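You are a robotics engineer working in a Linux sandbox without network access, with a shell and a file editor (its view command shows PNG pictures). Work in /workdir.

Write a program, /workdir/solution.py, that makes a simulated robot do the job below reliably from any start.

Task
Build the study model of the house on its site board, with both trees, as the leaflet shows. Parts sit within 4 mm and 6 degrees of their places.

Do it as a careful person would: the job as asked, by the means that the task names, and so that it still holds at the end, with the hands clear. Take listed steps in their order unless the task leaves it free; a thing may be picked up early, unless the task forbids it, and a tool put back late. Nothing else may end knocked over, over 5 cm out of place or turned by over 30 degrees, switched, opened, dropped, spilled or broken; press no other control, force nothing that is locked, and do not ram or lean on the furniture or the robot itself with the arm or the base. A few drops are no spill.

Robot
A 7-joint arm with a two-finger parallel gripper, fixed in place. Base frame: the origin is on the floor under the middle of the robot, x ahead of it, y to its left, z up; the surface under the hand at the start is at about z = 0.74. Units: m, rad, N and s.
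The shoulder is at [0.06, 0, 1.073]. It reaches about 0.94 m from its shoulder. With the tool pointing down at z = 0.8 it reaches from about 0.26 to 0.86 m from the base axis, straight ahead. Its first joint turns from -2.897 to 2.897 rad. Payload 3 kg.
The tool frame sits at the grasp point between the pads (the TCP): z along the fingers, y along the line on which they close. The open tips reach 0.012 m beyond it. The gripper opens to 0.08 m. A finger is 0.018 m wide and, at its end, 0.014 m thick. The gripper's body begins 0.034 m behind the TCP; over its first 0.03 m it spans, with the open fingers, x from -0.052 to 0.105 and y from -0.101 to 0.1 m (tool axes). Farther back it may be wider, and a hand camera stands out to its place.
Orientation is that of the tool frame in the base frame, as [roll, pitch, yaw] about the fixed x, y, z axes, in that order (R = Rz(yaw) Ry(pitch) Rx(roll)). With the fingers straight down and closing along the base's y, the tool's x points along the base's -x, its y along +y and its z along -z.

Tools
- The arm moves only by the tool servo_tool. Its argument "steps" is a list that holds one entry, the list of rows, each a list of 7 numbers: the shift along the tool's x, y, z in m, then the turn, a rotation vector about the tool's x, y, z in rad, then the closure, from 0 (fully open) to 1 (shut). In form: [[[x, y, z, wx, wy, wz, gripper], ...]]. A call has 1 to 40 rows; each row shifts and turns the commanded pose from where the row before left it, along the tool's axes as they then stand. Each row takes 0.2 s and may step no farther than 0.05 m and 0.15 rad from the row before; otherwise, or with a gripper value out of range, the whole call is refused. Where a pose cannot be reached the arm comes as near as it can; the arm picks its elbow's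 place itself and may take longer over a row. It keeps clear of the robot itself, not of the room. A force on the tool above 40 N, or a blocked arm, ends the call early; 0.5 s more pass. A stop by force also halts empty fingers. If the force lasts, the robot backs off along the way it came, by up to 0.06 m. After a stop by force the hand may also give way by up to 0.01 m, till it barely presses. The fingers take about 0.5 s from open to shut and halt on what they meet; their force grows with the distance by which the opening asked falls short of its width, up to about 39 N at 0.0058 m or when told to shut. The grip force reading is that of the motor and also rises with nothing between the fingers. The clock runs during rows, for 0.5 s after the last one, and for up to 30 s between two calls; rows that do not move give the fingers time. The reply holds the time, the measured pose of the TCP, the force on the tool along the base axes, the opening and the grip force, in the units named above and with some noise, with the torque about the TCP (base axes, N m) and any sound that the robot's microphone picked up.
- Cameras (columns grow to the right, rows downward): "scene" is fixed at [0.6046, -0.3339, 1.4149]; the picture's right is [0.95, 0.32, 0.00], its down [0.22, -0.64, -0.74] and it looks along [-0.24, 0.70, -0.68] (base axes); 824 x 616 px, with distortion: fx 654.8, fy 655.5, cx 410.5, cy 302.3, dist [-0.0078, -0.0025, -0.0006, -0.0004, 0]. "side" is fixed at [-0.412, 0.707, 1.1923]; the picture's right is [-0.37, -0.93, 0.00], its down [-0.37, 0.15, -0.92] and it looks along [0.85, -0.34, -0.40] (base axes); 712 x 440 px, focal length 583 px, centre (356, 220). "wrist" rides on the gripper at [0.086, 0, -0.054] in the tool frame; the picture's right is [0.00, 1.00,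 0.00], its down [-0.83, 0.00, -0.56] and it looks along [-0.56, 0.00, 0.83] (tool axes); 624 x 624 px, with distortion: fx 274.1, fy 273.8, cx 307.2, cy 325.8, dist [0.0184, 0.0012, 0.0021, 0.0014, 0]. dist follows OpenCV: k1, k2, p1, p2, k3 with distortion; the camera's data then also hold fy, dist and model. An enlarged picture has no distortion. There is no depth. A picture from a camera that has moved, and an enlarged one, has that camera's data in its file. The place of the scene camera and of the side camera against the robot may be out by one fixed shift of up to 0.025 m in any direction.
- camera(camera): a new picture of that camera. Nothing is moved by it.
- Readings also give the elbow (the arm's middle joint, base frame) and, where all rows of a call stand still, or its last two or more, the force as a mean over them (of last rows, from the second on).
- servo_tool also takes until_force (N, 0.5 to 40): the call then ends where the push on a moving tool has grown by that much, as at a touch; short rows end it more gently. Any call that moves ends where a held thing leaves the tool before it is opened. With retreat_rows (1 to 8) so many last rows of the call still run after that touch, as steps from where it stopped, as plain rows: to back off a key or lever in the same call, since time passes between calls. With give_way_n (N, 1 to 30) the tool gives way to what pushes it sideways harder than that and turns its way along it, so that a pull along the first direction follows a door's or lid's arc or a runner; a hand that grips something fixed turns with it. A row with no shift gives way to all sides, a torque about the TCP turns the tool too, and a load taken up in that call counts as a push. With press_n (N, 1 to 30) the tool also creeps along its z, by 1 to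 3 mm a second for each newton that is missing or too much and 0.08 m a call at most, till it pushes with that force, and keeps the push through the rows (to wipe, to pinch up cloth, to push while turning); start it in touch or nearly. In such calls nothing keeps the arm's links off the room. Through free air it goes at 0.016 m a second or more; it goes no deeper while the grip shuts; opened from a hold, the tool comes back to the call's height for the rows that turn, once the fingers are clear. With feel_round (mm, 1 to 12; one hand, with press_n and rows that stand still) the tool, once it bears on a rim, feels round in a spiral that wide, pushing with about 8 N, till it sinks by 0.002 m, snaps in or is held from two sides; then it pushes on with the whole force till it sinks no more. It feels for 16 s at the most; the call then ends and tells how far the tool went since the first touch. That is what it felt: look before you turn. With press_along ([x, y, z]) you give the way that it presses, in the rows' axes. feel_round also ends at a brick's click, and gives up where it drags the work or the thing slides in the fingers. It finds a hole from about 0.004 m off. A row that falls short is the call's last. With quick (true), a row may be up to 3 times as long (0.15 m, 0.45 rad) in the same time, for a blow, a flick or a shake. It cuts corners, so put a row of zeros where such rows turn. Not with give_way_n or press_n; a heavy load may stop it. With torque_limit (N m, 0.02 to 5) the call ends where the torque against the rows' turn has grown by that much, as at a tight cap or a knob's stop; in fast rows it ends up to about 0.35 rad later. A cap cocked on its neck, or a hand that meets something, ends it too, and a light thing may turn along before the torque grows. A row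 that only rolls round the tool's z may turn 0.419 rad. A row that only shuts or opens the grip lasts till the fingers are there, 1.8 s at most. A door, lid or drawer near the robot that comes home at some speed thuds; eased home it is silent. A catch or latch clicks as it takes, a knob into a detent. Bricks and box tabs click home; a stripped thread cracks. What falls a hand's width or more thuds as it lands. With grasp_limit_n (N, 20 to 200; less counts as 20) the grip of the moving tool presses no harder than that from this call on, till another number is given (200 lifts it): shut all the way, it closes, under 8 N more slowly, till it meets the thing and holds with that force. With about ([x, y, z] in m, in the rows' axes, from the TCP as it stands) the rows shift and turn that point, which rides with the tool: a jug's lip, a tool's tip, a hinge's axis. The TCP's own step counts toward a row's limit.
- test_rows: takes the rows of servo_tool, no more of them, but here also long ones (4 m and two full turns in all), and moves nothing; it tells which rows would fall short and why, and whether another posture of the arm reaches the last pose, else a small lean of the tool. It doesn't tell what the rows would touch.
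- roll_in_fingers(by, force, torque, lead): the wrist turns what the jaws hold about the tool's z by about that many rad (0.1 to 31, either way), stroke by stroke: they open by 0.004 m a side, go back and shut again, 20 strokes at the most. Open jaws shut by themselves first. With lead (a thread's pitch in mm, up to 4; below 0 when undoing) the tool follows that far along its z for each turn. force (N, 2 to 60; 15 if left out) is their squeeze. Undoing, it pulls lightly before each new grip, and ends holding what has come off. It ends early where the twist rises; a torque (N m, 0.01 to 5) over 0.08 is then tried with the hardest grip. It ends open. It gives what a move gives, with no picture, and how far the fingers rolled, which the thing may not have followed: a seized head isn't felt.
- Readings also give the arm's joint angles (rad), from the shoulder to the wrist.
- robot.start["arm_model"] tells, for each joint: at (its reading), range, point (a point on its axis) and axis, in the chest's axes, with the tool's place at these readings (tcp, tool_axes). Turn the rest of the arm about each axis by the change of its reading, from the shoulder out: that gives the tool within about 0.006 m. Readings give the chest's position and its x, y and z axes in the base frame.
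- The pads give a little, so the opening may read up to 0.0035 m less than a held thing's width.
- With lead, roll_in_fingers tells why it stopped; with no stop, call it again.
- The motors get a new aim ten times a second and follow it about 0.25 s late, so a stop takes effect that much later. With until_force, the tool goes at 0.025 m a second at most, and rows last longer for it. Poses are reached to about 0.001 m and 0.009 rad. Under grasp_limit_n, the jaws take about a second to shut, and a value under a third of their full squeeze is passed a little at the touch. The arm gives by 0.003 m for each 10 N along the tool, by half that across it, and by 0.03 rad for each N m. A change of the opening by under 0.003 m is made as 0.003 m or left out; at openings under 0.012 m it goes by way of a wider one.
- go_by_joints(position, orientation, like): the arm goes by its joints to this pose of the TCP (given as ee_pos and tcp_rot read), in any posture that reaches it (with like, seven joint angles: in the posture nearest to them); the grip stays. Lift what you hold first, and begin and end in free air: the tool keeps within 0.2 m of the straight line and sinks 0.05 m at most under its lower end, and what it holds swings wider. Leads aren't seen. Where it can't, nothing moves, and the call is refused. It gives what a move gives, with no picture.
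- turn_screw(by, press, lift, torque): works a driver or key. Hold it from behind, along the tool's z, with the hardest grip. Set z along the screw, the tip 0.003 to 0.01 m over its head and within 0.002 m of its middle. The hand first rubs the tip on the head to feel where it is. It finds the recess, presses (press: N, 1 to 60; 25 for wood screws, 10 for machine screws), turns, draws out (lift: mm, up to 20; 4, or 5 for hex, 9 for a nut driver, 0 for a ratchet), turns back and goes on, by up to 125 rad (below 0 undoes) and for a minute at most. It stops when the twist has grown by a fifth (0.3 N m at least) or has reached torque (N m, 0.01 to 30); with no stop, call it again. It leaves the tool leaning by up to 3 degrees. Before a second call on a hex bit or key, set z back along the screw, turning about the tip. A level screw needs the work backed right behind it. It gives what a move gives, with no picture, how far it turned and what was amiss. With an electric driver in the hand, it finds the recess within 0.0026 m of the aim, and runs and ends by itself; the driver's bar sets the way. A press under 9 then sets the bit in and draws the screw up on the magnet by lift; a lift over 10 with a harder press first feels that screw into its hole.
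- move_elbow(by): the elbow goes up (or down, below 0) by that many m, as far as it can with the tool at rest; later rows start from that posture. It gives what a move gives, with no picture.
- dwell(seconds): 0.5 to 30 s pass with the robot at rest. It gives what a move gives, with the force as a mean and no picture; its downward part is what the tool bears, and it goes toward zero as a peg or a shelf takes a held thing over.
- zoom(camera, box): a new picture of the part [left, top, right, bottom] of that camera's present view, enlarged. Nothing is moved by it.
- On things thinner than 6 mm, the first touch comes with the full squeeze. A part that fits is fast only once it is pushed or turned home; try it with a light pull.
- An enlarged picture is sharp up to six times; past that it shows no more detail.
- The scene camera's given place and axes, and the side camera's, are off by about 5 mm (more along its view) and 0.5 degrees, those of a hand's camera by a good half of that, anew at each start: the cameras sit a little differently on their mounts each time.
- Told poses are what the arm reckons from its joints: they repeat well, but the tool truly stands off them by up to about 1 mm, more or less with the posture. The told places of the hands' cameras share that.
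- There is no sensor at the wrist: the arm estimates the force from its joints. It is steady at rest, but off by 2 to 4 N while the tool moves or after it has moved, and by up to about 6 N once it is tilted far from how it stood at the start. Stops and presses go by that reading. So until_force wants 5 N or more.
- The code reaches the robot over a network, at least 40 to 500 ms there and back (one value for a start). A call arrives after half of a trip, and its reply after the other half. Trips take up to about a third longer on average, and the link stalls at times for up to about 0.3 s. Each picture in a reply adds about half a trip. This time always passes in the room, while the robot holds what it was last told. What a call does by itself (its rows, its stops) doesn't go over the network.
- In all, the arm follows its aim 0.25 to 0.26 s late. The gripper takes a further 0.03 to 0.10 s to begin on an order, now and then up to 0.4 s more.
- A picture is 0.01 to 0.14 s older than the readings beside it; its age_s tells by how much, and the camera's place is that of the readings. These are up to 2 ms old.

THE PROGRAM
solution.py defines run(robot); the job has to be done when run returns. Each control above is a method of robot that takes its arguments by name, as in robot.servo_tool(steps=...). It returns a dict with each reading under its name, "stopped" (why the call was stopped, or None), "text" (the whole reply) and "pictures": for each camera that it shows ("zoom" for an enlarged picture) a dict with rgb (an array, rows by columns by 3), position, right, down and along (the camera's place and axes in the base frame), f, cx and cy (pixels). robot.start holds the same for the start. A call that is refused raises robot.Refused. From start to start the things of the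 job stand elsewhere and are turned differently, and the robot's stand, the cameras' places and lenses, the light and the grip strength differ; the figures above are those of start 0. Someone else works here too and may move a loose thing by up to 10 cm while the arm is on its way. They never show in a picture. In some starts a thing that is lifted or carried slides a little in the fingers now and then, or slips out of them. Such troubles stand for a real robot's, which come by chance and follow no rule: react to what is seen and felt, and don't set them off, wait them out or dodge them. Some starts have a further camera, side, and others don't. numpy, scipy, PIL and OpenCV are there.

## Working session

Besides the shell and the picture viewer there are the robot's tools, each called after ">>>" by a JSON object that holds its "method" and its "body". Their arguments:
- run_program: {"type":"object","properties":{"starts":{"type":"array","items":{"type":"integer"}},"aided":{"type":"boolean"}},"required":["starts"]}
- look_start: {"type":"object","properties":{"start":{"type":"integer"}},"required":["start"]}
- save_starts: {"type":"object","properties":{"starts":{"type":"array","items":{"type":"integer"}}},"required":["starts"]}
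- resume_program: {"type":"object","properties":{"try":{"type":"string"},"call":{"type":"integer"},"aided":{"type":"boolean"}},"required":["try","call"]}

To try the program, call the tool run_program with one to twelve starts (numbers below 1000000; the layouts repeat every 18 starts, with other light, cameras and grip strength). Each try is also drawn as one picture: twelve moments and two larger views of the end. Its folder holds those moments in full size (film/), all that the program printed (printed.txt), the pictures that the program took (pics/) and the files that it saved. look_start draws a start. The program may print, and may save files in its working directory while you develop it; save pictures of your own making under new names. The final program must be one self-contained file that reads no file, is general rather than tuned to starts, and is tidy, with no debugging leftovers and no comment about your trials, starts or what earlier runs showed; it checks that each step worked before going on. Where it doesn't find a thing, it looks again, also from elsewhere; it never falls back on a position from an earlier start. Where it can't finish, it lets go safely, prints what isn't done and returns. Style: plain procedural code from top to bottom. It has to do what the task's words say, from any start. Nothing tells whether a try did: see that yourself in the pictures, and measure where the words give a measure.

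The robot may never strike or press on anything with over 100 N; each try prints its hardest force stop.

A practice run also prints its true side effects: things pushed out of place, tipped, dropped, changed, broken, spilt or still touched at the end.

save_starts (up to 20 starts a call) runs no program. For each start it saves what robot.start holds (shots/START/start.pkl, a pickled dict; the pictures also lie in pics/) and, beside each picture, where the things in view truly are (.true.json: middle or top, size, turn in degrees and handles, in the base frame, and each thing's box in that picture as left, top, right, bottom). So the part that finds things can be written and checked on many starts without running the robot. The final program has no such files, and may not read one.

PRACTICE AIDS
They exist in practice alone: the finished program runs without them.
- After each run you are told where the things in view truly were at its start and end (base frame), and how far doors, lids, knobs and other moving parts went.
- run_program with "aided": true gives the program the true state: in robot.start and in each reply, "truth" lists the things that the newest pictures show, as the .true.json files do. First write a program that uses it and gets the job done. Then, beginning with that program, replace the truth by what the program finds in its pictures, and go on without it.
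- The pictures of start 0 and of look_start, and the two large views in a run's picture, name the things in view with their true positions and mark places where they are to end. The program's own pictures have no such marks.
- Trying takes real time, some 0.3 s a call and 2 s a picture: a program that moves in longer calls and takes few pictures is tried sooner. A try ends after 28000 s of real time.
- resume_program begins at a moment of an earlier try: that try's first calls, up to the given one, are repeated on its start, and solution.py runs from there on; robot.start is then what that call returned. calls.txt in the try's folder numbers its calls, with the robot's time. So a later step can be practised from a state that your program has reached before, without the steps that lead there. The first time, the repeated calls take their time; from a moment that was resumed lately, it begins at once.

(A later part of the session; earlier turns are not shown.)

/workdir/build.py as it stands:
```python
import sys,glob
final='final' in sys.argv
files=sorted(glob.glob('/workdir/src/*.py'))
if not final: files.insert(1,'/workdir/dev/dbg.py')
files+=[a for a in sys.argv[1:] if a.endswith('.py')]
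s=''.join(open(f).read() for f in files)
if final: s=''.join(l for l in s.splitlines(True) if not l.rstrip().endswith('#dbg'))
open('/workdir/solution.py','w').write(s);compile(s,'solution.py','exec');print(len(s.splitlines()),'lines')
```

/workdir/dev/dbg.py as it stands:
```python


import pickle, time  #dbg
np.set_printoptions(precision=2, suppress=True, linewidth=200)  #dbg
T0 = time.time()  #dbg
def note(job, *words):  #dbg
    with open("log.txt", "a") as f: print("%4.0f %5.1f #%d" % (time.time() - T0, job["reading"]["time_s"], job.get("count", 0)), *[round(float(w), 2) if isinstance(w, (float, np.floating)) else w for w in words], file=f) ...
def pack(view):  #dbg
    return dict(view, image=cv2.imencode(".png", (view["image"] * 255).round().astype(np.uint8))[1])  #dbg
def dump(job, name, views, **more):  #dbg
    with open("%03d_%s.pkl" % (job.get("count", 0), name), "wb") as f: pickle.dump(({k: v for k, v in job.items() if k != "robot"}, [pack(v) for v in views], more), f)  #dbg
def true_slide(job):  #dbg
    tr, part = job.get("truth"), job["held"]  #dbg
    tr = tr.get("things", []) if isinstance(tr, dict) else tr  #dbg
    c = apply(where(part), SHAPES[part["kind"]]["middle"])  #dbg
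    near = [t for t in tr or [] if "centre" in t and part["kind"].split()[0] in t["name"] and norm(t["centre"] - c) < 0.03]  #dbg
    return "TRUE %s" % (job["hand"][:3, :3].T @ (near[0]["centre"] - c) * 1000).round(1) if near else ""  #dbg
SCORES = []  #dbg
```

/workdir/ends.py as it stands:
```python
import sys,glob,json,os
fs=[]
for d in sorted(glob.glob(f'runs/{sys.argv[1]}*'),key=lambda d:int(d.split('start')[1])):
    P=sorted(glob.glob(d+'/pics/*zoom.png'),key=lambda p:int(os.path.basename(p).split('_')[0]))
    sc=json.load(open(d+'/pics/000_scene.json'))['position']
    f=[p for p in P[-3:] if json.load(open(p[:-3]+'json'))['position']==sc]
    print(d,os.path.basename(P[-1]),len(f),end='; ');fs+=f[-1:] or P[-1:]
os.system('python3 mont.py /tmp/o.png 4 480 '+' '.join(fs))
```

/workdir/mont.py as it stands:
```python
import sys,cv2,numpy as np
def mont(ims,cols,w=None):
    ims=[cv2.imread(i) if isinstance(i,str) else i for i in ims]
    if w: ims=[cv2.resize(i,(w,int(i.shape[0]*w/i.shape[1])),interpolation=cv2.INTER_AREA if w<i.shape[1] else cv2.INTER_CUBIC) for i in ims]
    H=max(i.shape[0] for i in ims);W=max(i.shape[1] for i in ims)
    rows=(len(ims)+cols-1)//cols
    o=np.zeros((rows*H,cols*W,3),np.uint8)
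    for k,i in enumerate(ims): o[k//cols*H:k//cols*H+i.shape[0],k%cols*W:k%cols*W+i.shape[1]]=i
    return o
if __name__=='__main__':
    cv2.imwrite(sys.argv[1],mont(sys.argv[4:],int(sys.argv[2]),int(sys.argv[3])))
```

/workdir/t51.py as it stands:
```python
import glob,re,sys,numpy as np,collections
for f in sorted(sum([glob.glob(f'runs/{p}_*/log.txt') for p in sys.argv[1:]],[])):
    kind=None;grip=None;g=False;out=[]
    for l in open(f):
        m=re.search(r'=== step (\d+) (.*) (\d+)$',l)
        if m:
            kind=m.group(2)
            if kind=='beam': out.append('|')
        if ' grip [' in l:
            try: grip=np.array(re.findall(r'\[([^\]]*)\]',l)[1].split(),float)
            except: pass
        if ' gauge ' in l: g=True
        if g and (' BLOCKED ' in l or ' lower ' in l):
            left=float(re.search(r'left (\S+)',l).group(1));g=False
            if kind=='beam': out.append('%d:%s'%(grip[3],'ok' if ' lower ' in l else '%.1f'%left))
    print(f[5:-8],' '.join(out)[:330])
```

>>> {"method": "run_program", "body": {"starts": [312,313,314,315,316,317,318,319,320,321,323,328]}}

```text
start 312: the program ran to its end; ended at 1599 s after 1253 calls; force stops 0; side effects: none; picture: runs/052_start312/film.png
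truly, at the start (base frame, m): site board middle [0.456, 0.287, 0.749], turned -52.0 degrees; window wall middle [0.316, 0.574, 0.778], turned -74.0 degrees; red wall middle [0.237, 0.595, 0.778], turned -74.0 degrees; blue wall middle [0.194, 0.494, 0.778], turned -74.0 degrees; model column middle [0.635, 0.163, 0.782], turned -46.0 degrees; model column middle [0.669, 0.128, 0.782], turned -46.0 degrees; model column middle [0.674, 0.202, 0.782], turned -46.0 degrees; model column middle [0.709, 0.166, 0.782], turned -46.0 degrees; model staircase middle [0.77, 0.007, 0.778], turned -53.0 degrees; long floor slab middle [0.634, 0.011, 0.746], turned -41.0 degrees; terrace slab middle [0.112, 0.399, 0.746], turned -54.0 degrees; notched wall middle [0.261, 0.514, 0.772], turned -74.0 degrees; notched wall middle [0.17, 0.575, 0.772], turned -74.0 degrees; roof beam middle [0.258, 0.242, 0.748], turned -26.0 degrees; roof beam middle [0.401, 0.129, 0.748], turned -46.0 degrees; roof slab middle [0.569, -0.05, 0.757], turned -53.0 degrees
truly, at the end (base frame, m): site board middle [0.457, 0.287, 0.749], turned -52.0 degrees; window wall middle [0.482, 0.352, 0.78], turned -52.0 degrees; red wall middle [0.428, 0.392, 0.78], turned -142.0 degrees; blue wall middle [0.493, 0.263, 0.78], turned -52.0 degrees; model column middle [0.449, 0.339, 0.784], turned -52.0 degrees; model column middle [0.416, 0.222, 0.784], turned 38.0 degrees; model column middle [0.536, 0.278, 0.784], turned 38.0 degrees; model column middle [0.436, 0.197, 0.784], turned 128.0 degrees; model staircase middle [0.412, 0.279, 0.786], turned -52.0 degrees; long floor slab middle [0.478, 0.33, 0.818], turned -52.0 degrees; terrace slab middle [0.454, 0.232, 0.818], turned -51.0 degrees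; notched wall middle [0.438, 0.381, 0.843], turned -142.0 degrees; notched wall middle [0.506, 0.294, 0.843], turned -142.0 degrees; roof beam middle [0.46, 0.329, 0.868], turned -52.0 degrees; roof beam middle [0.484, 0.347, 0.868], turned 128.0 degrees; roof slab middle [0.472, 0.337, 0.882], turned -52.0 degrees
actions [1, 1, 1, 1, 1, 1, 1, 1, 1, 1, 1, 1, 2, 1, 1, 1, 1] time 2013 pics 314

start 313: the program ran to its end; ended at 1108 s after 934 calls; force stops 0; side effects: none; picture: runs/052_start313/film.png
truly, at the start (base frame, m): site board middle [0.489, 0.3, 0.749], turned 30.0 degrees; window wall middle [0.357, 0.542, 0.778], turned -63.0 degrees; red wall middle [0.276, 0.548, 0.778], turned -63.0 degrees; blue wall middle [0.252, 0.441, 0.778], turned -63.0 degrees; model column middle [0.649, 0.174, 0.782], turned -47.0 degrees; model column middle [0.683, 0.137, 0.782], turned -47.0 degrees; model column middle [0.689, 0.211, 0.782], turned -47.0 degrees; model column middle [0.723, 0.175, 0.782], turned -47.0 degrees; model staircase middle [0.907, 0.191, 0.778], turned 124.0 degrees; long floor slab middle [0.611, 0.081, 0.746], turned -61.0 degrees; terrace slab middle [0.119, 0.409, 0.746], turned -50.0 degrees; notched wall middle [0.314, 0.473, 0.772], turned -63.0 degrees; notched wall middle [0.214, 0.516, 0.772], turned -63.0 degrees; roof beam middle [0.207, 0.332, 0.748], turned 168.0 degrees; roof beam middle [0.385, 0.094, 0.748], turned -41.0 degrees; roof slab middle [0.543, -0.031, 0.757], turned -47.0 degrees
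truly, at the end (base frame, m): site board middle [0.489, 0.3, 0.749], turned 30.0 degrees; window wall middle [0.428, 0.333, 0.78], turned 30.0 degrees; red wall middle [0.381, 0.286, 0.78], turned -60.0 degrees; blue wall middle [0.518, 0.333, 0.78], turned 30.0 degrees; model column middle [0.437, 0.3, 0.784], turned 30.0 degrees; model column middle [0.548, 0.251, 0.784], turned -60.0 degrees; model column middle [0.509, 0.376, 0.784], turned -60.0 degrees; model column middle [0.575, 0.267, 0.784], turned -150.0 degrees; model staircase middle [0.49, 0.255, 0.786], turned 30.0 degrees; long floor slab middle [0.451, 0.326, 0.818], turned 30.0 degrees; terrace slab middle [0.543, 0.29, 0.818], turned 30.0 degrees; notched wall middle [0.395, 0.294, 0.843], turned -60.0 degrees; notched wall middle [0.49, 0.349, 0.843], turned -60.0 degrees; roof beam middle [0.435, 0.335, 0.868], turned 30.0 degrees; roof beam middle [0.45, 0.309, 0.868], turned 30.0 degrees; roof slab middle [0.442, 0.322, 0.882], turned 30.0 degrees
actions [1, 1, 1, 1, 1, 1, 1, 2, 1, 1, 1, 1, 1, 1, 1, 1, 1] time 1457 pics 243

start 314: the program ran to its end; ended at 1225 s after 948 calls; force stops 0; side effects: none; picture: runs/052_start314/film.png
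truly, at the start (base frame, m): site board middle [0.385, 0.493, 0.749], turned -136.0 degrees; window wall middle [0.268, 0.727, 0.778], turned -44.0 degrees; red wall middle [0.19, 0.705, 0.778], turned -44.0 degrees; blue wall middle [0.202, 0.596, 0.778], turned -44.0 degrees; model column middle [0.557, 0.275, 0.782], turned -38.0 degrees; model column middle [0.597, 0.245, 0.782], turned -38.0 degrees; model column middle [0.591, 0.319, 0.782], turned -38.0 degrees; model column middle [0.63, 0.288, 0.782], turned -38.0 degrees; model staircase middle [0.435, 0.312, 0.778], turned -124.0 degrees; long floor slab middle [0.534, 0.179, 0.746], turned -42.0 degrees; terrace slab middle [0.127, 0.552, 0.746], turned 40.0 degrees; notched wall middle [0.251, 0.647, 0.772], turned -44.0 degrees; notched wall middle [0.142, 0.654, 0.772], turned -44.0 degrees; roof beam middle [0.3, 0.226, 0.748], turned -58.0 degrees; roof beam middle [0.321, 0.294, 0.748], turned -30.0 degrees; roof slab middle [0.549, 0.049, 0.757], turned -41.0 degrees
truly, at the end (base frame, m): site board middle [0.385, 0.493, 0.749], turned -136.0 degrees; window wall middle [0.453, 0.475, 0.78], turned 44.0 degrees; red wall middle [0.486, 0.533, 0.78], turned -46.0 degrees; blue wall middle [0.365, 0.454, 0.78], turned -136.0 degrees; model column middle [0.436, 0.506, 0.784], turned 134.0 degrees; model column middle [0.317, 0.526, 0.784], turned 135.0 degrees; model column middle [0.384, 0.414, 0.784], turned 134.0 degrees; model column middle [0.294, 0.504, 0.784], turned 44.0 degrees; model staircase middle [0.372, 0.537, 0.786], turned -136.0 degrees; long floor slab middle [0.429, 0.477, 0.818], turned -136.0 degrees; terrace slab middle [0.331, 0.49, 0.818], turned -135.0 degrees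; notched wall middle [0.476, 0.523, 0.843], turned -46.0 degrees; notched wall middle [0.397, 0.446, 0.843], turned -46.0 degrees; roof beam middle [0.447, 0.474, 0.868], turned 44.0 degrees; roof beam middle [0.425, 0.495, 0.868], turned -136.0 degrees; roof slab middle [0.436, 0.485, 0.882], turned 44.0 degrees
actions [1, 1, 1, 1, 1, 1, 1, 1, 1, 1, 1, 1, 2, 1, 1, 1, 1] time 1573 pics 255

start 315: the program ran to its end; ended at 1617 s after 1266 calls; force stops 0; side effects: none; picture: runs/052_start315/film.png
truly, at the start (base frame, m): site board middle [0.374, 0.443, 0.749], turned 136.0 degrees; window wall middle [0.266, 0.74, 0.778], turned -67.0 degrees; red wall middle [0.186, 0.752, 0.778], turned -67.0 degrees; blue wall middle [0.154, 0.647, 0.778], turned -67.0 degrees; model column middle [0.564, 0.271, 0.782], turned -54.0 degrees; model column middle [0.593, 0.231, 0.782], turned -54.0 degrees; model column middle [0.608, 0.304, 0.782], turned -54.0 degrees; model column middle [0.638, 0.263, 0.782], turned -54.0 degrees; model staircase middle [0.783, 0.26, 0.778], turned 53.0 degrees; long floor slab middle [0.552, 0.17, 0.746], turned -48.0 degrees; terrace slab middle [0.049, 0.61, 0.746], turned 43.0 degrees; notched wall middle [0.218, 0.674, 0.772], turned -67.0 degrees; notched wall middle [0.121, 0.724, 0.772], turned -67.0 degrees; roof beam middle [0.204, 0.359, 0.748], turned -55.0 degrees; roof beam middle [0.354, 0.233, 0.748], turned 141.0 degrees; roof slab middle [0.48, 0.098, 0.757], turned -67.0 degrees
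truly, at the end (base frame, m): site board middle [0.374, 0.443, 0.749], turned 136.0 degrees; window wall middle [0.358, 0.375, 0.78], turned -44.0 degrees; red wall middle [0.418, 0.344, 0.78], turned 47.0 degrees; blue wall middle [0.334, 0.462, 0.78], turned -44.0 degrees; model column middle [0.388, 0.393, 0.784], turned 137.0 degrees; model column middle [0.405, 0.513, 0.784], turned -44.0 degrees; model column middle [0.294, 0.441, 0.784], turned -43.0 degrees; model column middle [0.381, 0.535, 0.784], turned 136.0 degrees; model staircase middle [0.416, 0.458, 0.786], turned 137.0 degrees; long floor slab middle [0.359, 0.399, 0.818], turned 137.0 degrees; terrace slab middle [0.368, 0.498, 0.818], turned 136.0 degrees; notched wall middle [0.407, 0.354, 0.843], turned -133.0 degrees; notched wall middle [0.327, 0.43, 0.843], turned -133.0 degrees; roof beam middle [0.356, 0.382, 0.868], turned -43.0 degrees; roof beam middle [0.377, 0.403, 0.868], turned -43.0 degrees; roof slab middle [0.366, 0.393, 0.882], turned -43.0 degrees
actions [1, 1, 1, 1, 1, 1, 1, 1, 1, 1, 1, 1, 2, 1, 1, 1, 1] time 2066 pics 325

start 316: the program ran to its end; ended at 1440 s after 1097 calls; force stops 0; side effects: none; picture: runs/052_start316/film.png
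truly, at the start (base frame, m): site board middle [0.452, 0.407, 0.749], turned 55.0 degrees; window wall middle [0.38, 0.66, 0.778], turned -52.0 degrees; red wall middle [0.299, 0.649, 0.778], turned -52.0 degrees; blue wall middle [0.296, 0.54, 0.778], turned -52.0 degrees; model column middle [0.576, 0.287, 0.782], turned -61.0 degrees; model column middle [0.6, 0.243, 0.782], turned -61.0 degrees; model column middle [0.624, 0.314, 0.782], turned -61.0 degrees; model column middle [0.648, 0.27, 0.782], turned -61.0 degrees; model staircase middle [0.846, 0.124, 0.778], turned 24.0 degrees; long floor slab middle [0.707, 0.027, 0.746], turned -136.0 degrees; terrace slab middle [0.064, 0.533, 0.746], turned 94.0 degrees; notched wall middle [0.351, 0.583, 0.772], turned -52.0 degrees; notched wall middle [0.244, 0.606, 0.772], turned -52.0 degrees; roof beam middle [0.254, 0.323, 0.748], turned -26.0 degrees; roof beam middle [0.405, 0.153, 0.748], turned -42.0 degrees; roof slab middle [0.562, 0.148, 0.757], turned 120.0 degrees
truly, at the end (base frame, m): site board middle [0.452, 0.407, 0.749], turned 55.0 degrees; window wall middle [0.382, 0.412, 0.78], turned 55.0 degrees; red wall middle [0.361, 0.349, 0.78], turned -35.0 degrees; blue wall middle [0.465, 0.449, 0.78], turned -125.0 degrees; model column middle [0.405, 0.385, 0.784], turned -124.0 degrees; model column middle [0.526, 0.388, 0.784], turned 55.0 degrees; model column middle [0.438, 0.485, 0.784], turned 145.0 degrees; model column middle [0.544, 0.414, 0.784], turned -124.0 degrees; model staircase middle [0.473, 0.367, 0.786], turned 55.0 degrees; long floor slab middle [0.407, 0.415, 0.818], turned 55.0 degrees; terrace slab middle [0.505, 0.421, 0.818], turned 55.0 degrees; notched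 wall middle [0.37, 0.361, 0.843], turned 146.0 degrees; notched wall middle [0.433, 0.452, 0.843], turned 146.0 degrees; roof beam middle [0.414, 0.399, 0.868], turned 55.0 degrees; roof beam middle [0.389, 0.415, 0.868], turned -125.0 degrees; roof slab middle [0.401, 0.407, 0.882], turned 55.0 degrees
actions [1, 1, 2, 1, 1, 1, 1, 1, 1, 4, 1, 2, 1, 1, 1, 1, 1] time 1766 pics 294

start 317: the program ran to its end; ended at 1471 s after 1068 calls; force stops 0; side effects: none; picture: runs/052_start317/film.png
truly, at the start (base frame, m): site board middle [0.477, 0.46, 0.749], turned 140.0 degrees; window wall middle [0.388, 0.76, 0.778], turned -45.0 degrees; red wall middle [0.308, 0.74, 0.778], turned -45.0 degrees; blue wall middle [0.318, 0.632, 0.778], turned -45.0 degrees; model column middle [0.646, 0.297, 0.782], turned -43.0 degrees; model column middle [0.683, 0.262, 0.782], turned -43.0 degrees; model column middle [0.684, 0.337, 0.782], turned -43.0 degrees; model column middle [0.72, 0.303, 0.782], turned -43.0 degrees; model staircase middle [0.827, 0.198, 0.778], turned -168.0 degrees; long floor slab middle [0.647, 0.142, 0.746], turned -39.0 degrees; terrace slab middle [0.197, 0.6, 0.746], turned 175.0 degrees; notched wall middle [0.367, 0.681, 0.772], turned -45.0 degrees; notched wall middle [0.259, 0.691, 0.772], turned -45.0 degrees; roof beam middle [0.253, 0.422, 0.748], turned -83.0 degrees; roof beam middle [0.466, 0.239, 0.748], turned -73.0 degrees; roof slab middle [0.58, 0.065, 0.757], turned 122.0 degrees
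truly, at the end (base frame, m): site board middle [0.477, 0.46, 0.749], turned 140.0 degrees; window wall middle [0.466, 0.391, 0.78], turned 140.0 degrees; red wall middle [0.527, 0.363, 0.78], turned -130.0 degrees; blue wall middle [0.436, 0.477, 0.78], turned -40.0 degrees; model column middle [0.494, 0.411, 0.784], turned 50.0 degrees; model column middle [0.503, 0.532, 0.784], turned 50.0 degrees; model column middle [0.398, 0.453, 0.784], turned -130.0 degrees; model column middle [0.479, 0.552, 0.784], turned -40.0 degrees; model staircase middle [0.518, 0.477, 0.786], turned 140.0 degrees; long floor slab middle [0.465, 0.415, 0.818], turned 140.0 degrees; terrace slab middle [0.468, 0.515, 0.818], turned 140.0 degrees; notched wall middle [0.515, 0.373, 0.843], turned -130.0 degrees; notched wall middle [0.43, 0.444, 0.843], turned -130.0 degrees; roof beam middle [0.463, 0.397, 0.868], turned 140.0 degrees; roof beam middle [0.482, 0.42, 0.868], turned -40.0 degrees; roof slab middle [0.473, 0.409, 0.882], turned -40.0 degrees
actions [1, 1, 1, 1, 1, 1, 1, 1, 1, 1, 1, 1, 1, 1, 1, 1, 1] time 1796 pics 283

start 318: the program ran to its end; ended at 1124 s after 1071 calls; force stops 0; side effects: none; picture: runs/052_start318/film.png
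truly, at the start (base frame, m): site board middle [0.527, 0.357, 0.749], turned -45.0 degrees; window wall middle [0.426, 0.607, 0.778], turned -56.0 degrees; red wall middle [0.345, 0.603, 0.778], turned -56.0 degrees; blue wall middle [0.333, 0.495, 0.778], turned -56.0 degrees; model column middle [0.686, 0.219, 0.782], turned -45.0 degrees; model column middle [0.721, 0.184, 0.782], turned -45.0 degrees; model column middle [0.725, 0.258, 0.782], turned -45.0 degrees; model column middle [0.76, 0.223, 0.782], turned -45.0 degrees; model staircase middle [0.788, 0.135, 0.778], turned 25.0 degrees; long floor slab middle [0.696, 0.086, 0.746], turned 130.0 degrees; terrace slab middle [0.191, 0.474, 0.746], turned 71.0 degrees; notched wall middle [0.391, 0.533, 0.772], turned -56.0 degrees; notched wall middle [0.286, 0.564, 0.772], turned -56.0 degrees; roof beam middle [0.375, 0.274, 0.748], turned 165.0 degrees; roof beam middle [0.502, 0.162, 0.748], turned 107.0 degrees; roof slab middle [0.641, 0.01, 0.757], turned -44.0 degrees
truly, at the end (base frame, m): site board middle [0.527, 0.357, 0.749], turned -45.0 degrees; window wall middle [0.544, 0.425, 0.78], turned 135.0 degrees; red wall middle [0.486, 0.458, 0.78], turned 45.0 degrees; blue wall middle [0.566, 0.337, 0.78], turned 135.0 degrees; model column middle [0.514, 0.407, 0.784], turned -45.0 degrees; model column middle [0.495, 0.288, 0.784], turned 45.0 degrees; model column middle [0.606, 0.358, 0.784], turned 45.0 degrees; model column middle [0.517, 0.266, 0.784], turned 135.0 degrees; model staircase middle [0.484, 0.344, 0.786], turned -45.0 degrees; long floor slab middle [0.543, 0.401, 0.818], turned -44.0 degrees; terrace slab middle [0.532, 0.303, 0.818], turned -45.0 degrees; notched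 wall middle [0.497, 0.447, 0.843], turned 45.0 degrees; notched wall middle [0.575, 0.369, 0.843], turned -135.0 degrees; roof beam middle [0.546, 0.419, 0.868], turned -45.0 degrees; roof beam middle [0.525, 0.397, 0.868], turned 135.0 degrees; roof slab middle [0.536, 0.409, 0.882], turned -45.0 degrees
actions [2, 1, 1, 1, 1, 1, 1, 1, 1, 1, 1, 1, 1, 1, 1, 1, 1] time 1577 pics 275

start 319: the program ran to its end; ended at 933 s after 930 calls; force stops 0; side effects: none; picture: runs/052_start319/film.png
truly, at the start (base frame, m): site board middle [0.383, 0.428, 0.749], turned 135.0 degrees; window wall middle [0.262, 0.697, 0.778], turned -42.0 degrees; red wall middle [0.183, 0.673, 0.778], turned -42.0 degrees; blue wall middle [0.199, 0.565, 0.778], turned -42.0 degrees; model column middle [0.537, 0.236, 0.782], turned -45.0 degrees; model column middle [0.572, 0.201, 0.782], turned -45.0 degrees; model column middle [0.576, 0.275, 0.782], turned -45.0 degrees; model column middle [0.611, 0.24, 0.782], turned -45.0 degrees; model staircase middle [0.652, 0.135, 0.778], turned -147.0 degrees; long floor slab middle [0.532, 0.088, 0.746], turned 128.0 degrees; terrace slab middle [0.06, 0.419, 0.746], turned -125.0 degrees; notched wall middle [0.246, 0.617, 0.772], turned -42.0 degrees; notched wall middle [0.137, 0.621, 0.772], turned -42.0 degrees; roof beam middle [0.226, 0.286, 0.748], turned -2.0 degrees; roof beam middle [0.389, 0.19, 0.748], turned -81.0 degrees; roof slab middle [0.479, 0.02, 0.757], turned -47.0 degrees
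truly, at the end (base frame, m): site board middle [0.383, 0.429, 0.749], turned 135.0 degrees; window wall middle [0.366, 0.361, 0.78], turned 135.0 degrees; red wall middle [0.424, 0.328, 0.78], turned 45.0 degrees; blue wall middle [0.345, 0.449, 0.78], turned -45.0 degrees; model column middle [0.397, 0.379, 0.784], turned 135.0 degrees; model column middle [0.416, 0.498, 0.784], turned 44.0 degrees; model column middle [0.304, 0.43, 0.784], turned 45.0 degrees; model column middle [0.394, 0.52, 0.784], turned -45.0 degrees; model staircase middle [0.426, 0.441, 0.786], turned 135.0 degrees; long floor slab middle [0.367, 0.385, 0.818], turned 135.0 degrees; terrace slab middle [0.38, 0.484, 0.818], turned 135.0 degrees; notched wall middle [0.413, 0.339, 0.843], turned 45.0 degrees; notched wall middle [0.336, 0.417, 0.843], turned 45.0 degrees; roof beam middle [0.364, 0.368, 0.868], turned -45.0 degrees; roof beam middle [0.386, 0.389, 0.868], turned -45.0 degrees; roof slab middle [0.375, 0.379, 0.882], turned -45.0 degrees
actions [1, 1, 1, 1, 1, 1, 1, 1, 1, 1, 1, 1, 1, 1, 1, 1, 1] time 1326 pics 242

start 320: the program ran to its end; ended at 1297 s after 1061 calls; force stops 0; side effects: none; picture: runs/052_start320/film.png
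truly, at the start (base frame, m): site board middle [0.456, 0.357, 0.749], turned -45.0 degrees; window wall middle [0.274, 0.678, 0.778], turned -31.0 degrees; red wall middle [0.202, 0.64, 0.778], turned -31.0 degrees; blue wall middle [0.238, 0.536, 0.778], turned -31.0 degrees; model column middle [0.696, 0.254, 0.782], turned -27.0 degrees; model column middle [0.741, 0.231, 0.782], turned -27.0 degrees; model column middle [0.721, 0.303, 0.782], turned -27.0 degrees; model column middle [0.766, 0.28, 0.782], turned -27.0 degrees; model staircase middle [0.86, 0.226, 0.778], turned 150.0 degrees; long floor slab middle [0.651, 0.141, 0.746], turned -38.0 degrees; terrace slab middle [0.078, 0.513, 0.746], turned -135.0 degrees; notched wall middle [0.274, 0.597, 0.772], turned -31.0 degrees; notched wall middle [0.166, 0.579, 0.772], turned -31.0 degrees; roof beam middle [0.295, 0.301, 0.748], turned 122.0 degrees; roof beam middle [0.416, 0.155, 0.748], turned -24.0 degrees; roof slab middle [0.558, 0.037, 0.757], turned -46.0 degrees
truly, at the end (base frame, m): site board middle [0.456, 0.357, 0.749], turned -45.0 degrees; window wall middle [0.473, 0.426, 0.78], turned -45.0 degrees; red wall middle [0.416, 0.458, 0.78], turned -135.0 degrees; blue wall middle [0.496, 0.337, 0.78], turned 135.0 degrees; model column middle [0.443, 0.407, 0.784], turned -45.0 degrees; model column middle [0.535, 0.357, 0.784], turned 45.0 degrees; model column middle [0.446, 0.266, 0.784], turned 135.0 degrees; model column middle [0.424, 0.288, 0.784], turned 45.0 degrees; model staircase middle [0.413, 0.344, 0.786], turned -45.0 degrees; long floor slab middle [0.472, 0.401, 0.818], turned -45.0 degrees; terrace slab middle [0.46, 0.302, 0.818], turned -45.0 degrees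; notched wall middle [0.426, 0.447, 0.843], turned -135.0 degrees; notched wall middle [0.504, 0.37, 0.843], turned -135.0 degrees; roof beam middle [0.475, 0.419, 0.868], turned -45.0 degrees; roof beam middle [0.454, 0.398, 0.868], turned -45.0 degrees; roof slab middle [0.465, 0.409, 0.882], turned -45.0 degrees
actions [1, 1, 1, 1, 1, 1, 1, 1, 1, 1, 1, 1, 1, 1, 1, 1, 1] time 1684 pics 269

start 321: the program ran to its end; ended at 1079 s after 855 calls; force stops 0; side effects: none; picture: runs/052_start321/film.png
truly, at the start (base frame, m): site board middle [0.254, 0.545, 0.749], turned -38.0 degrees; window wall middle [0.161, 0.83, 0.778], turned -45.0 degrees; red wall middle [0.082, 0.809, 0.778], turned -45.0 degrees; blue wall middle [0.092, 0.701, 0.778], turned -45.0 degrees; model column middle [0.408, 0.38, 0.782], turned -47.0 degrees; model column middle [0.442, 0.344, 0.782], turned -47.0 degrees; model column middle [0.448, 0.418, 0.782], turned -47.0 degrees; model column middle [0.483, 0.381, 0.782], turned -47.0 degrees; model staircase middle [0.565, 0.218, 0.778], turned 123.0 degrees; long floor slab middle [0.434, 0.24, 0.746], turned -50.0 degrees; terrace slab middle [-0.094, 0.708, 0.746], turned -110.0 degrees; notched wall middle [0.142, 0.75, 0.772], turned -45.0 degrees; notched wall middle [0.033, 0.76, 0.772], turned -45.0 degrees; roof beam middle [0.118, 0.434, 0.748], turned -44.0 degrees; roof beam middle [0.253, 0.28, 0.748], turned 99.0 degrees; roof slab middle [0.375, 0.128, 0.757], turned -25.0 degrees
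truly, at the end (base frame, m): site board middle [0.254, 0.545, 0.749], turned -38.0 degrees; window wall middle [0.263, 0.615, 0.78], turned -38.0 degrees; red wall middle [0.202, 0.64, 0.78], turned 51.0 degrees; blue wall middle [0.296, 0.53, 0.78], turned -39.0 degrees; model column middle [0.235, 0.594, 0.784], turned 142.0 degrees; model column middle [0.23, 0.472, 0.784], turned 52.0 degrees; model column middle [0.333, 0.554, 0.784], turned -128.0 degrees; model column middle [0.255, 0.453, 0.784], turned -38.0 degrees; model staircase middle [0.213, 0.527, 0.786], turned -38.0 degrees; long floor slab middle [0.265, 0.591, 0.818], turned -38.0 degrees; terrace slab middle [0.266, 0.491, 0.818], turned -38.0 degrees; notched wall middle [0.3, 0.563, 0.843], turned -129.0 degrees; notched wall middle [0.214, 0.632, 0.843], turned -129.0 degrees; roof beam middle [0.248, 0.586, 0.868], turned -38.0 degrees; roof beam middle [0.266, 0.609, 0.868], turned 141.0 degrees; roof slab middle [0.257, 0.598, 0.882], turned 141.0 degrees
actions [1, 1, 1, 1, 1, 1, 1, 1, 1, 1, 1, 1, 1, 1, 1, 1, 1] time 1430 pics 230

start 323: the program ran to its end; ended at 1028 s after 898 calls; force stops 0; side effects: none; picture: runs/052_start323/film.png
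truly, at the start (base frame, m): site board middle [0.532, -0.097, 0.749], turned -88.0 degrees; window wall middle [0.603, 0.189, 0.778], turned -97.0 degrees; red wall middle [0.539, 0.24, 0.778], turned -97.0 degrees; blue wall middle [0.459, 0.165, 0.778], turned -97.0 degrees; model column middle [0.488, -0.329, 0.782], turned -89.0 degrees; model column middle [0.489, -0.379, 0.782], turned -89.0 degrees; model column middle [0.543, -0.329, 0.782], turned -89.0 degrees; model column middle [0.544, -0.379, 0.782], turned -89.0 degrees; model staircase middle [0.58, -0.492, 0.778], turned -78.0 degrees; long floor slab middle [0.398, -0.398, 0.746], turned -87.0 degrees; terrace slab middle [0.344, 0.272, 0.746], turned -8.0 degrees; notched wall middle [0.529, 0.156, 0.772], turned -97.0 degrees; notched wall middle [0.469, 0.248, 0.772], turned -97.0 degrees; roof beam middle [0.379, -0.062, 0.748], turned -67.0 degrees; roof beam middle [0.3, -0.05, 0.748], turned -80.0 degrees; roof slab middle [0.314, -0.428, 0.757], turned -90.0 degrees
truly, at the end (base frame, m): site board middle [0.533, -0.097, 0.749], turned -88.0 degrees; window wall middle [0.592, -0.059, 0.78], turned -88.0 degrees; red wall middle [0.571, 0.004, 0.78], turned 2.0 degrees; blue wall middle [0.548, -0.139, 0.78], turned -88.0 degrees; model column middle [0.557, -0.051, 0.784], turned -88.0 degrees; model column middle [0.463, -0.158, 0.784], turned 92.0 degrees; model column middle [0.591, -0.151, 0.784], turned 2.0 degrees; model column middle [0.462, -0.126, 0.784], turned 2.0 degrees; model staircase middle [0.492, -0.078, 0.786], turned -88.0 degrees; long floor slab middle [0.575, -0.076, 0.818], turned -88.0 degrees; terrace slab middle [0.499, -0.141, 0.818], turned -88.0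 degrees; notched wall middle [0.573, -0.011, 0.843], turned -178.0 degrees; notched wall middle [0.577, -0.121, 0.843], turned -178.0 degrees; roof beam middle [0.56, -0.066, 0.868], turned -88.0 degrees; roof beam middle [0.59, -0.065, 0.868], turned -88.0 degrees; roof slab middle [0.575, -0.065, 0.882], turned 92.0 degrees
actions [1, 1, 1, 1, 1, 1, 1, 1, 1, 1, 1, 1, 1, 2, 1, 1, 1] time 1383 pics 239

start 328: the program ran to its end; ended at 1005 s after 959 calls; force stops 0; side effects: none; picture: runs/052_start328/film.png
truly, at the start (base frame, m): site board middle [0.259, 0.496, 0.749], turned -44.0 degrees; window wall middle [0.074, 0.839, 0.778], turned -22.0 degrees; red wall middle [0.01, 0.79, 0.778], turned -22.0 degrees; blue wall middle [0.062, 0.694, 0.778], turned -22.0 degrees; model column middle [0.403, 0.361, 0.782], turned -45.0 degrees; model column middle [0.438, 0.325, 0.782], turned -45.0 degrees; model column middle [0.442, 0.4, 0.782], turned -45.0 degrees; model column middle [0.477, 0.364, 0.782], turned -45.0 degrees; model staircase middle [0.655, 0.485, 0.778], turned -86.0 degrees; long floor slab middle [0.506, 0.202, 0.746], turned -46.0 degrees; terrace slab middle [-0.129, 0.666, 0.746], turned -89.0 degrees; notched wall middle [0.088, 0.759, 0.772], turned -22.0 degrees; notched wall middle [-0.016, 0.725, 0.772], turned -22.0 degrees; roof beam middle [-0.007, 0.553, 0.748], turned 136.0 degrees; roof beam middle [0.252, 0.3, 0.748], turned 133.0 degrees; roof slab middle [0.381, 0.163, 0.757], turned 128.0 degrees
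truly, at the end (base frame, m): site board middle [0.259, 0.497, 0.749], turned -44.0 degrees; window wall middle [0.274, 0.565, 0.78], turned -44.0 degrees; red wall middle [0.215, 0.596, 0.78], turned 47.0 degrees; blue wall middle [0.299, 0.477, 0.78], turned -44.0 degrees; model column middle [0.244, 0.547, 0.784], turned 136.0 degrees; model column middle [0.228, 0.427, 0.784], turned 47.0 degrees; model column middle [0.338, 0.499, 0.784], turned -134.0 degrees; model column middle [0.251, 0.405, 0.784], turned -43.0 degrees; model staircase middle [0.216, 0.482, 0.786], turned -44.0 degrees; long floor slab middle [0.273, 0.542, 0.818], turned -44.0 degrees; terrace slab middle [0.264, 0.442, 0.818], turned -43.0 degrees; notched wall middle [0.226, 0.587, 0.843], turned -134.0 degrees; notched wall middle [0.306, 0.511, 0.843], turned 46.0 degrees; roof beam middle [0.276, 0.56, 0.868], turned 136.0 degrees; roof beam middle [0.256, 0.538, 0.868], turned 136.0 degrees; roof slab middle [0.266, 0.549, 0.882], turned -43.0 degrees
actions [1, 1, 1, 1, 1, 1, 1, 1, 1, 1, 1, 1, 1, 1, 1, 1, 1] time 1421 pics 254
```

```bash
cd /workdir && cat > sm <<'E'
#!/bin/bash
python3 t51.py $1 | cut -c1-160
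for d in runs/$1_*; do echo "$(basename $d) $(grep -c BLOCKED $d/log.txt)B $(grep -c TAKEN $d/log.txt)T $(grep -c 'SLID' $d/log.txt)S $(grep -c ' confirm' $d/log.txt)C: $(grep -E 'SETBACK|ASIDE|NUDGE|REVIEW' $d/log.txt | sed -E 's/^ *[0-9]+ +[0-9.]+ (#[0-9]+) /\1 /; s/SETBACK the //; s/ out of the fingers//' | cut -c1-50 | head -8 | tr '\n' ';')"; done
E
chmod +x sm; ./sm 052; python3 ends.py 052 > /dev/null
```

```text
052_start312 | -2:4.5 -2:1.5 0:1.8 -2:4.8 0:3.4 -2:4.2 -2:4.0 -2:ok 0:3.3 -2:5.0 -2:4.9 -2:4.6 | 0:ok | 0:ok
052_start313 | 0:ok | 1:ok
052_start314 | | -1:5.0 -2:ok | 0:3.7 -1:ok
052_start315 | 1:4.8 0:4.8 0:3.5 0:3.5 1:3.2 0:4.4 1:3.0 1:1.9 1:4.0 1:2.0 1:4.8 1:3.6 | 0:2.2 0:5.0 2:3.9 0:ok | 0:ok
052_start316 | -3:ok | 2:4.5 -3:ok
052_start317 | 1:4.9 0:5.0 1:5.5 1:ok | 1:5.1 0:2.9 0:ok
052_start318 | 2:ok | -2:1.6 4:4.3 3:4.4 2:3.5 2:3.4 3:4.9 3:ok
052_start319 | 0:3.5 -1:ok | 0:3.3 -1:ok
052_start320 | 2:ok | -1:4.7 0:4.6 -1:4.3 -2:4.5 -1:ok
052_start321 | -1:ok | 2:ok
052_start323 | -3:ok | | 4:ok
052_start328 | -2:ok 0:ok | 0:4.2 1:2.2 1:ok
052_start312 13B 1T 0S 35C: #242 beam does not go in;
052_start313 1B 0T 1S 34C: #108 ASIDE staircase;
052_start314 2B 0T 2S 34C: #174 beam is not where it was seen;
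052_start315 15B 0T 0S 34C: #235 beam does not go in;
052_start316 2B 0T 2S 34C: #44 window wall slipped;#149 terrace slab slipped;#155 ASIDE terrace slab;#158 terrace slab slipped;#167 terrace slab slipped;#202 notched wall slipped;
052_start317 8B 0T 3S 34C: 
052_start318 7B 0T 0S 34C: #19 ASIDE tree;
052_start319 3B 0T 0S 34C: #21 REVIEW leaflet 0.29 0.24;
052_start320 6B 0T 0S 34C: 
052_start321 0B 0T 0S 34C: 
052_start323 0B 0T 0S 34C: #177 beam is not where it was seen;
052_start328 3B 1T 0S 35C: 
```

View /tmp/o.png

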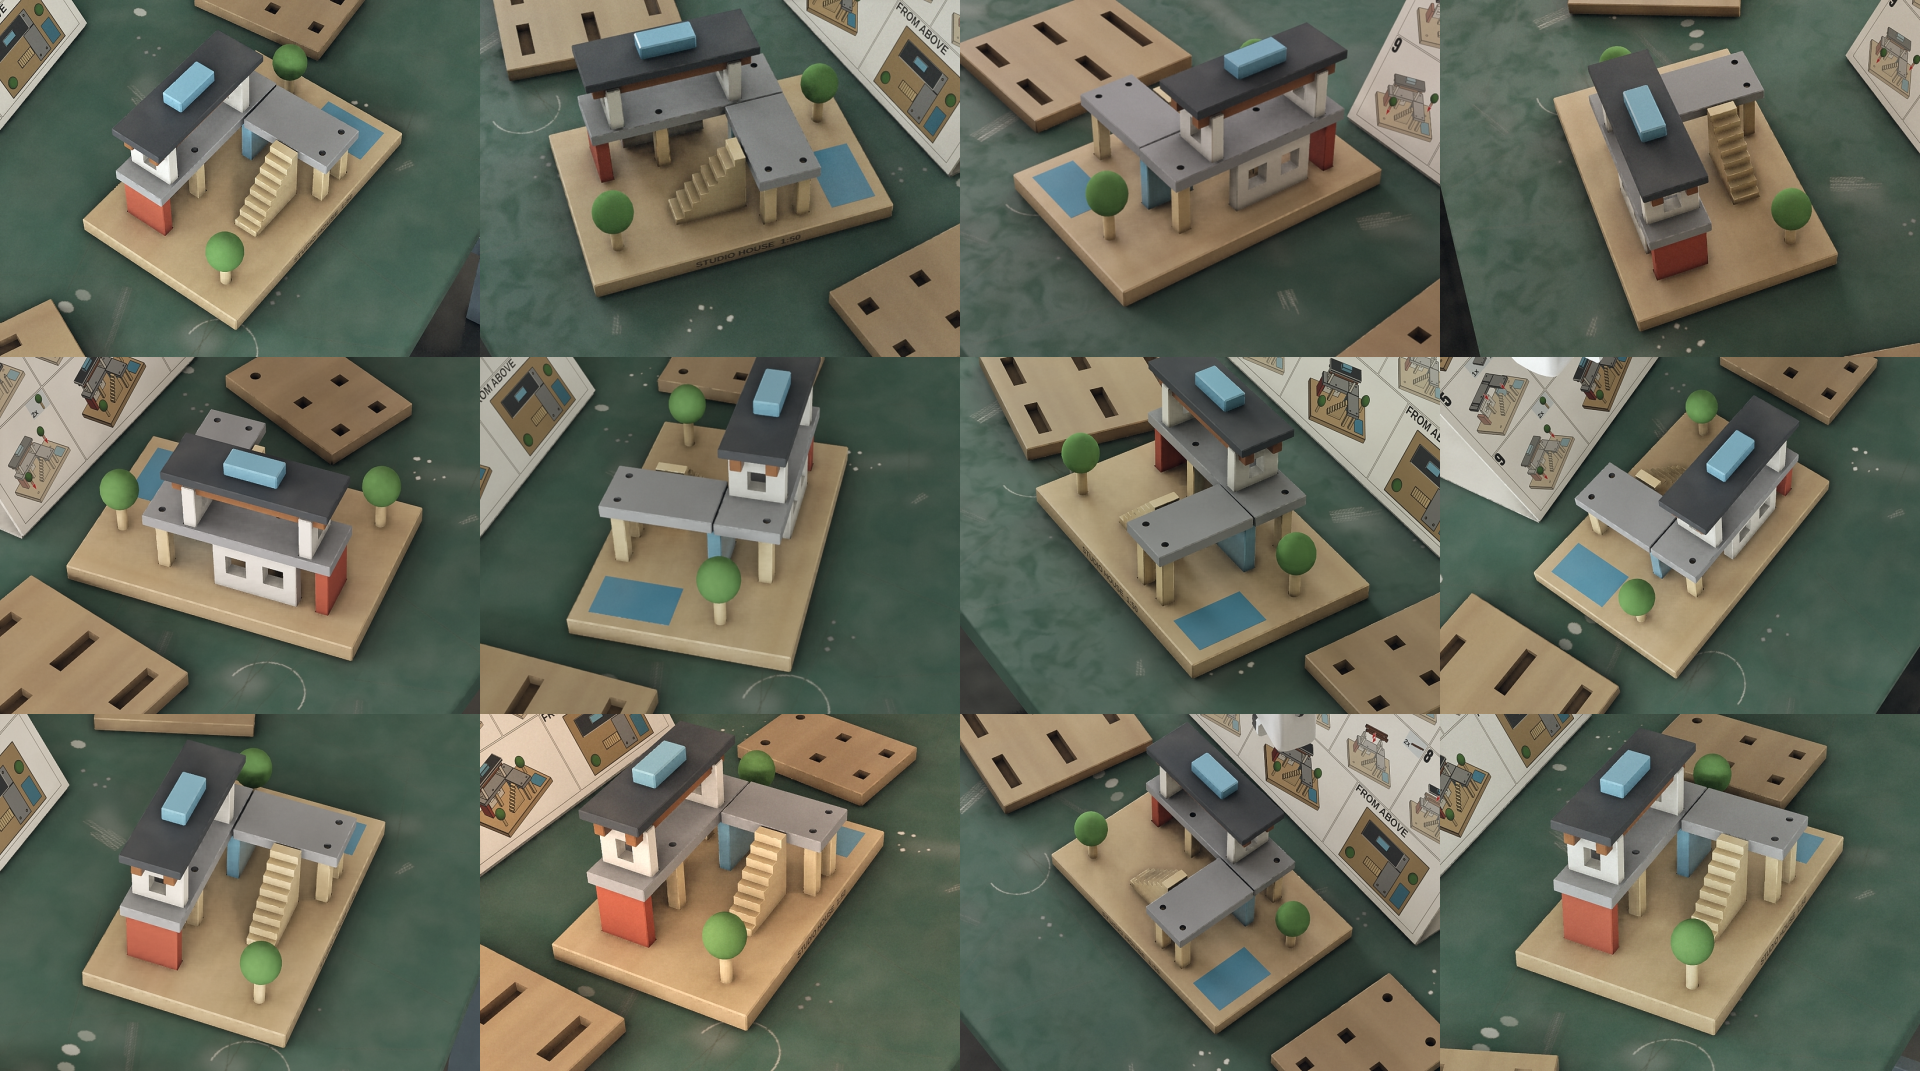

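```bash
cd /workdir && cp -r src src_bak9 && python3 build.py final && wc solution.py && python3 -m py_compile solution.py && echo compiled; grep -n -E "#dbg|note\(|dump|SCORES|open\(|pickle|json|imwrite|\.save|truth|trial|run 0|start [0-9]" solution.py | head -20; awk 'length>120' solution.py | wc -l; python3 - <<'E'
import re
s=open('/workdir/solution.py').read()
print('triple blank', len(re.findall(r'\n\n\n\n',s)))
E
python3 -m pyflakes solution.py 2>&1 | head
```

```text
2004 lines
  2004  13143 100953 solution.py
compiled
1629:    trials = [(slide, LOOSELY_HELD, (6, 4, 2, 1.2)) for slide in slides]
1631:    for slide, sigma, reaches in trials + [(np.eye(4), sigma, (2.5, 1.2)) for sigma in (LOOSELY_HELD, FIRMLY_HELD)]:
0
triple blank 2
python3.13: No module named pyflakes
```

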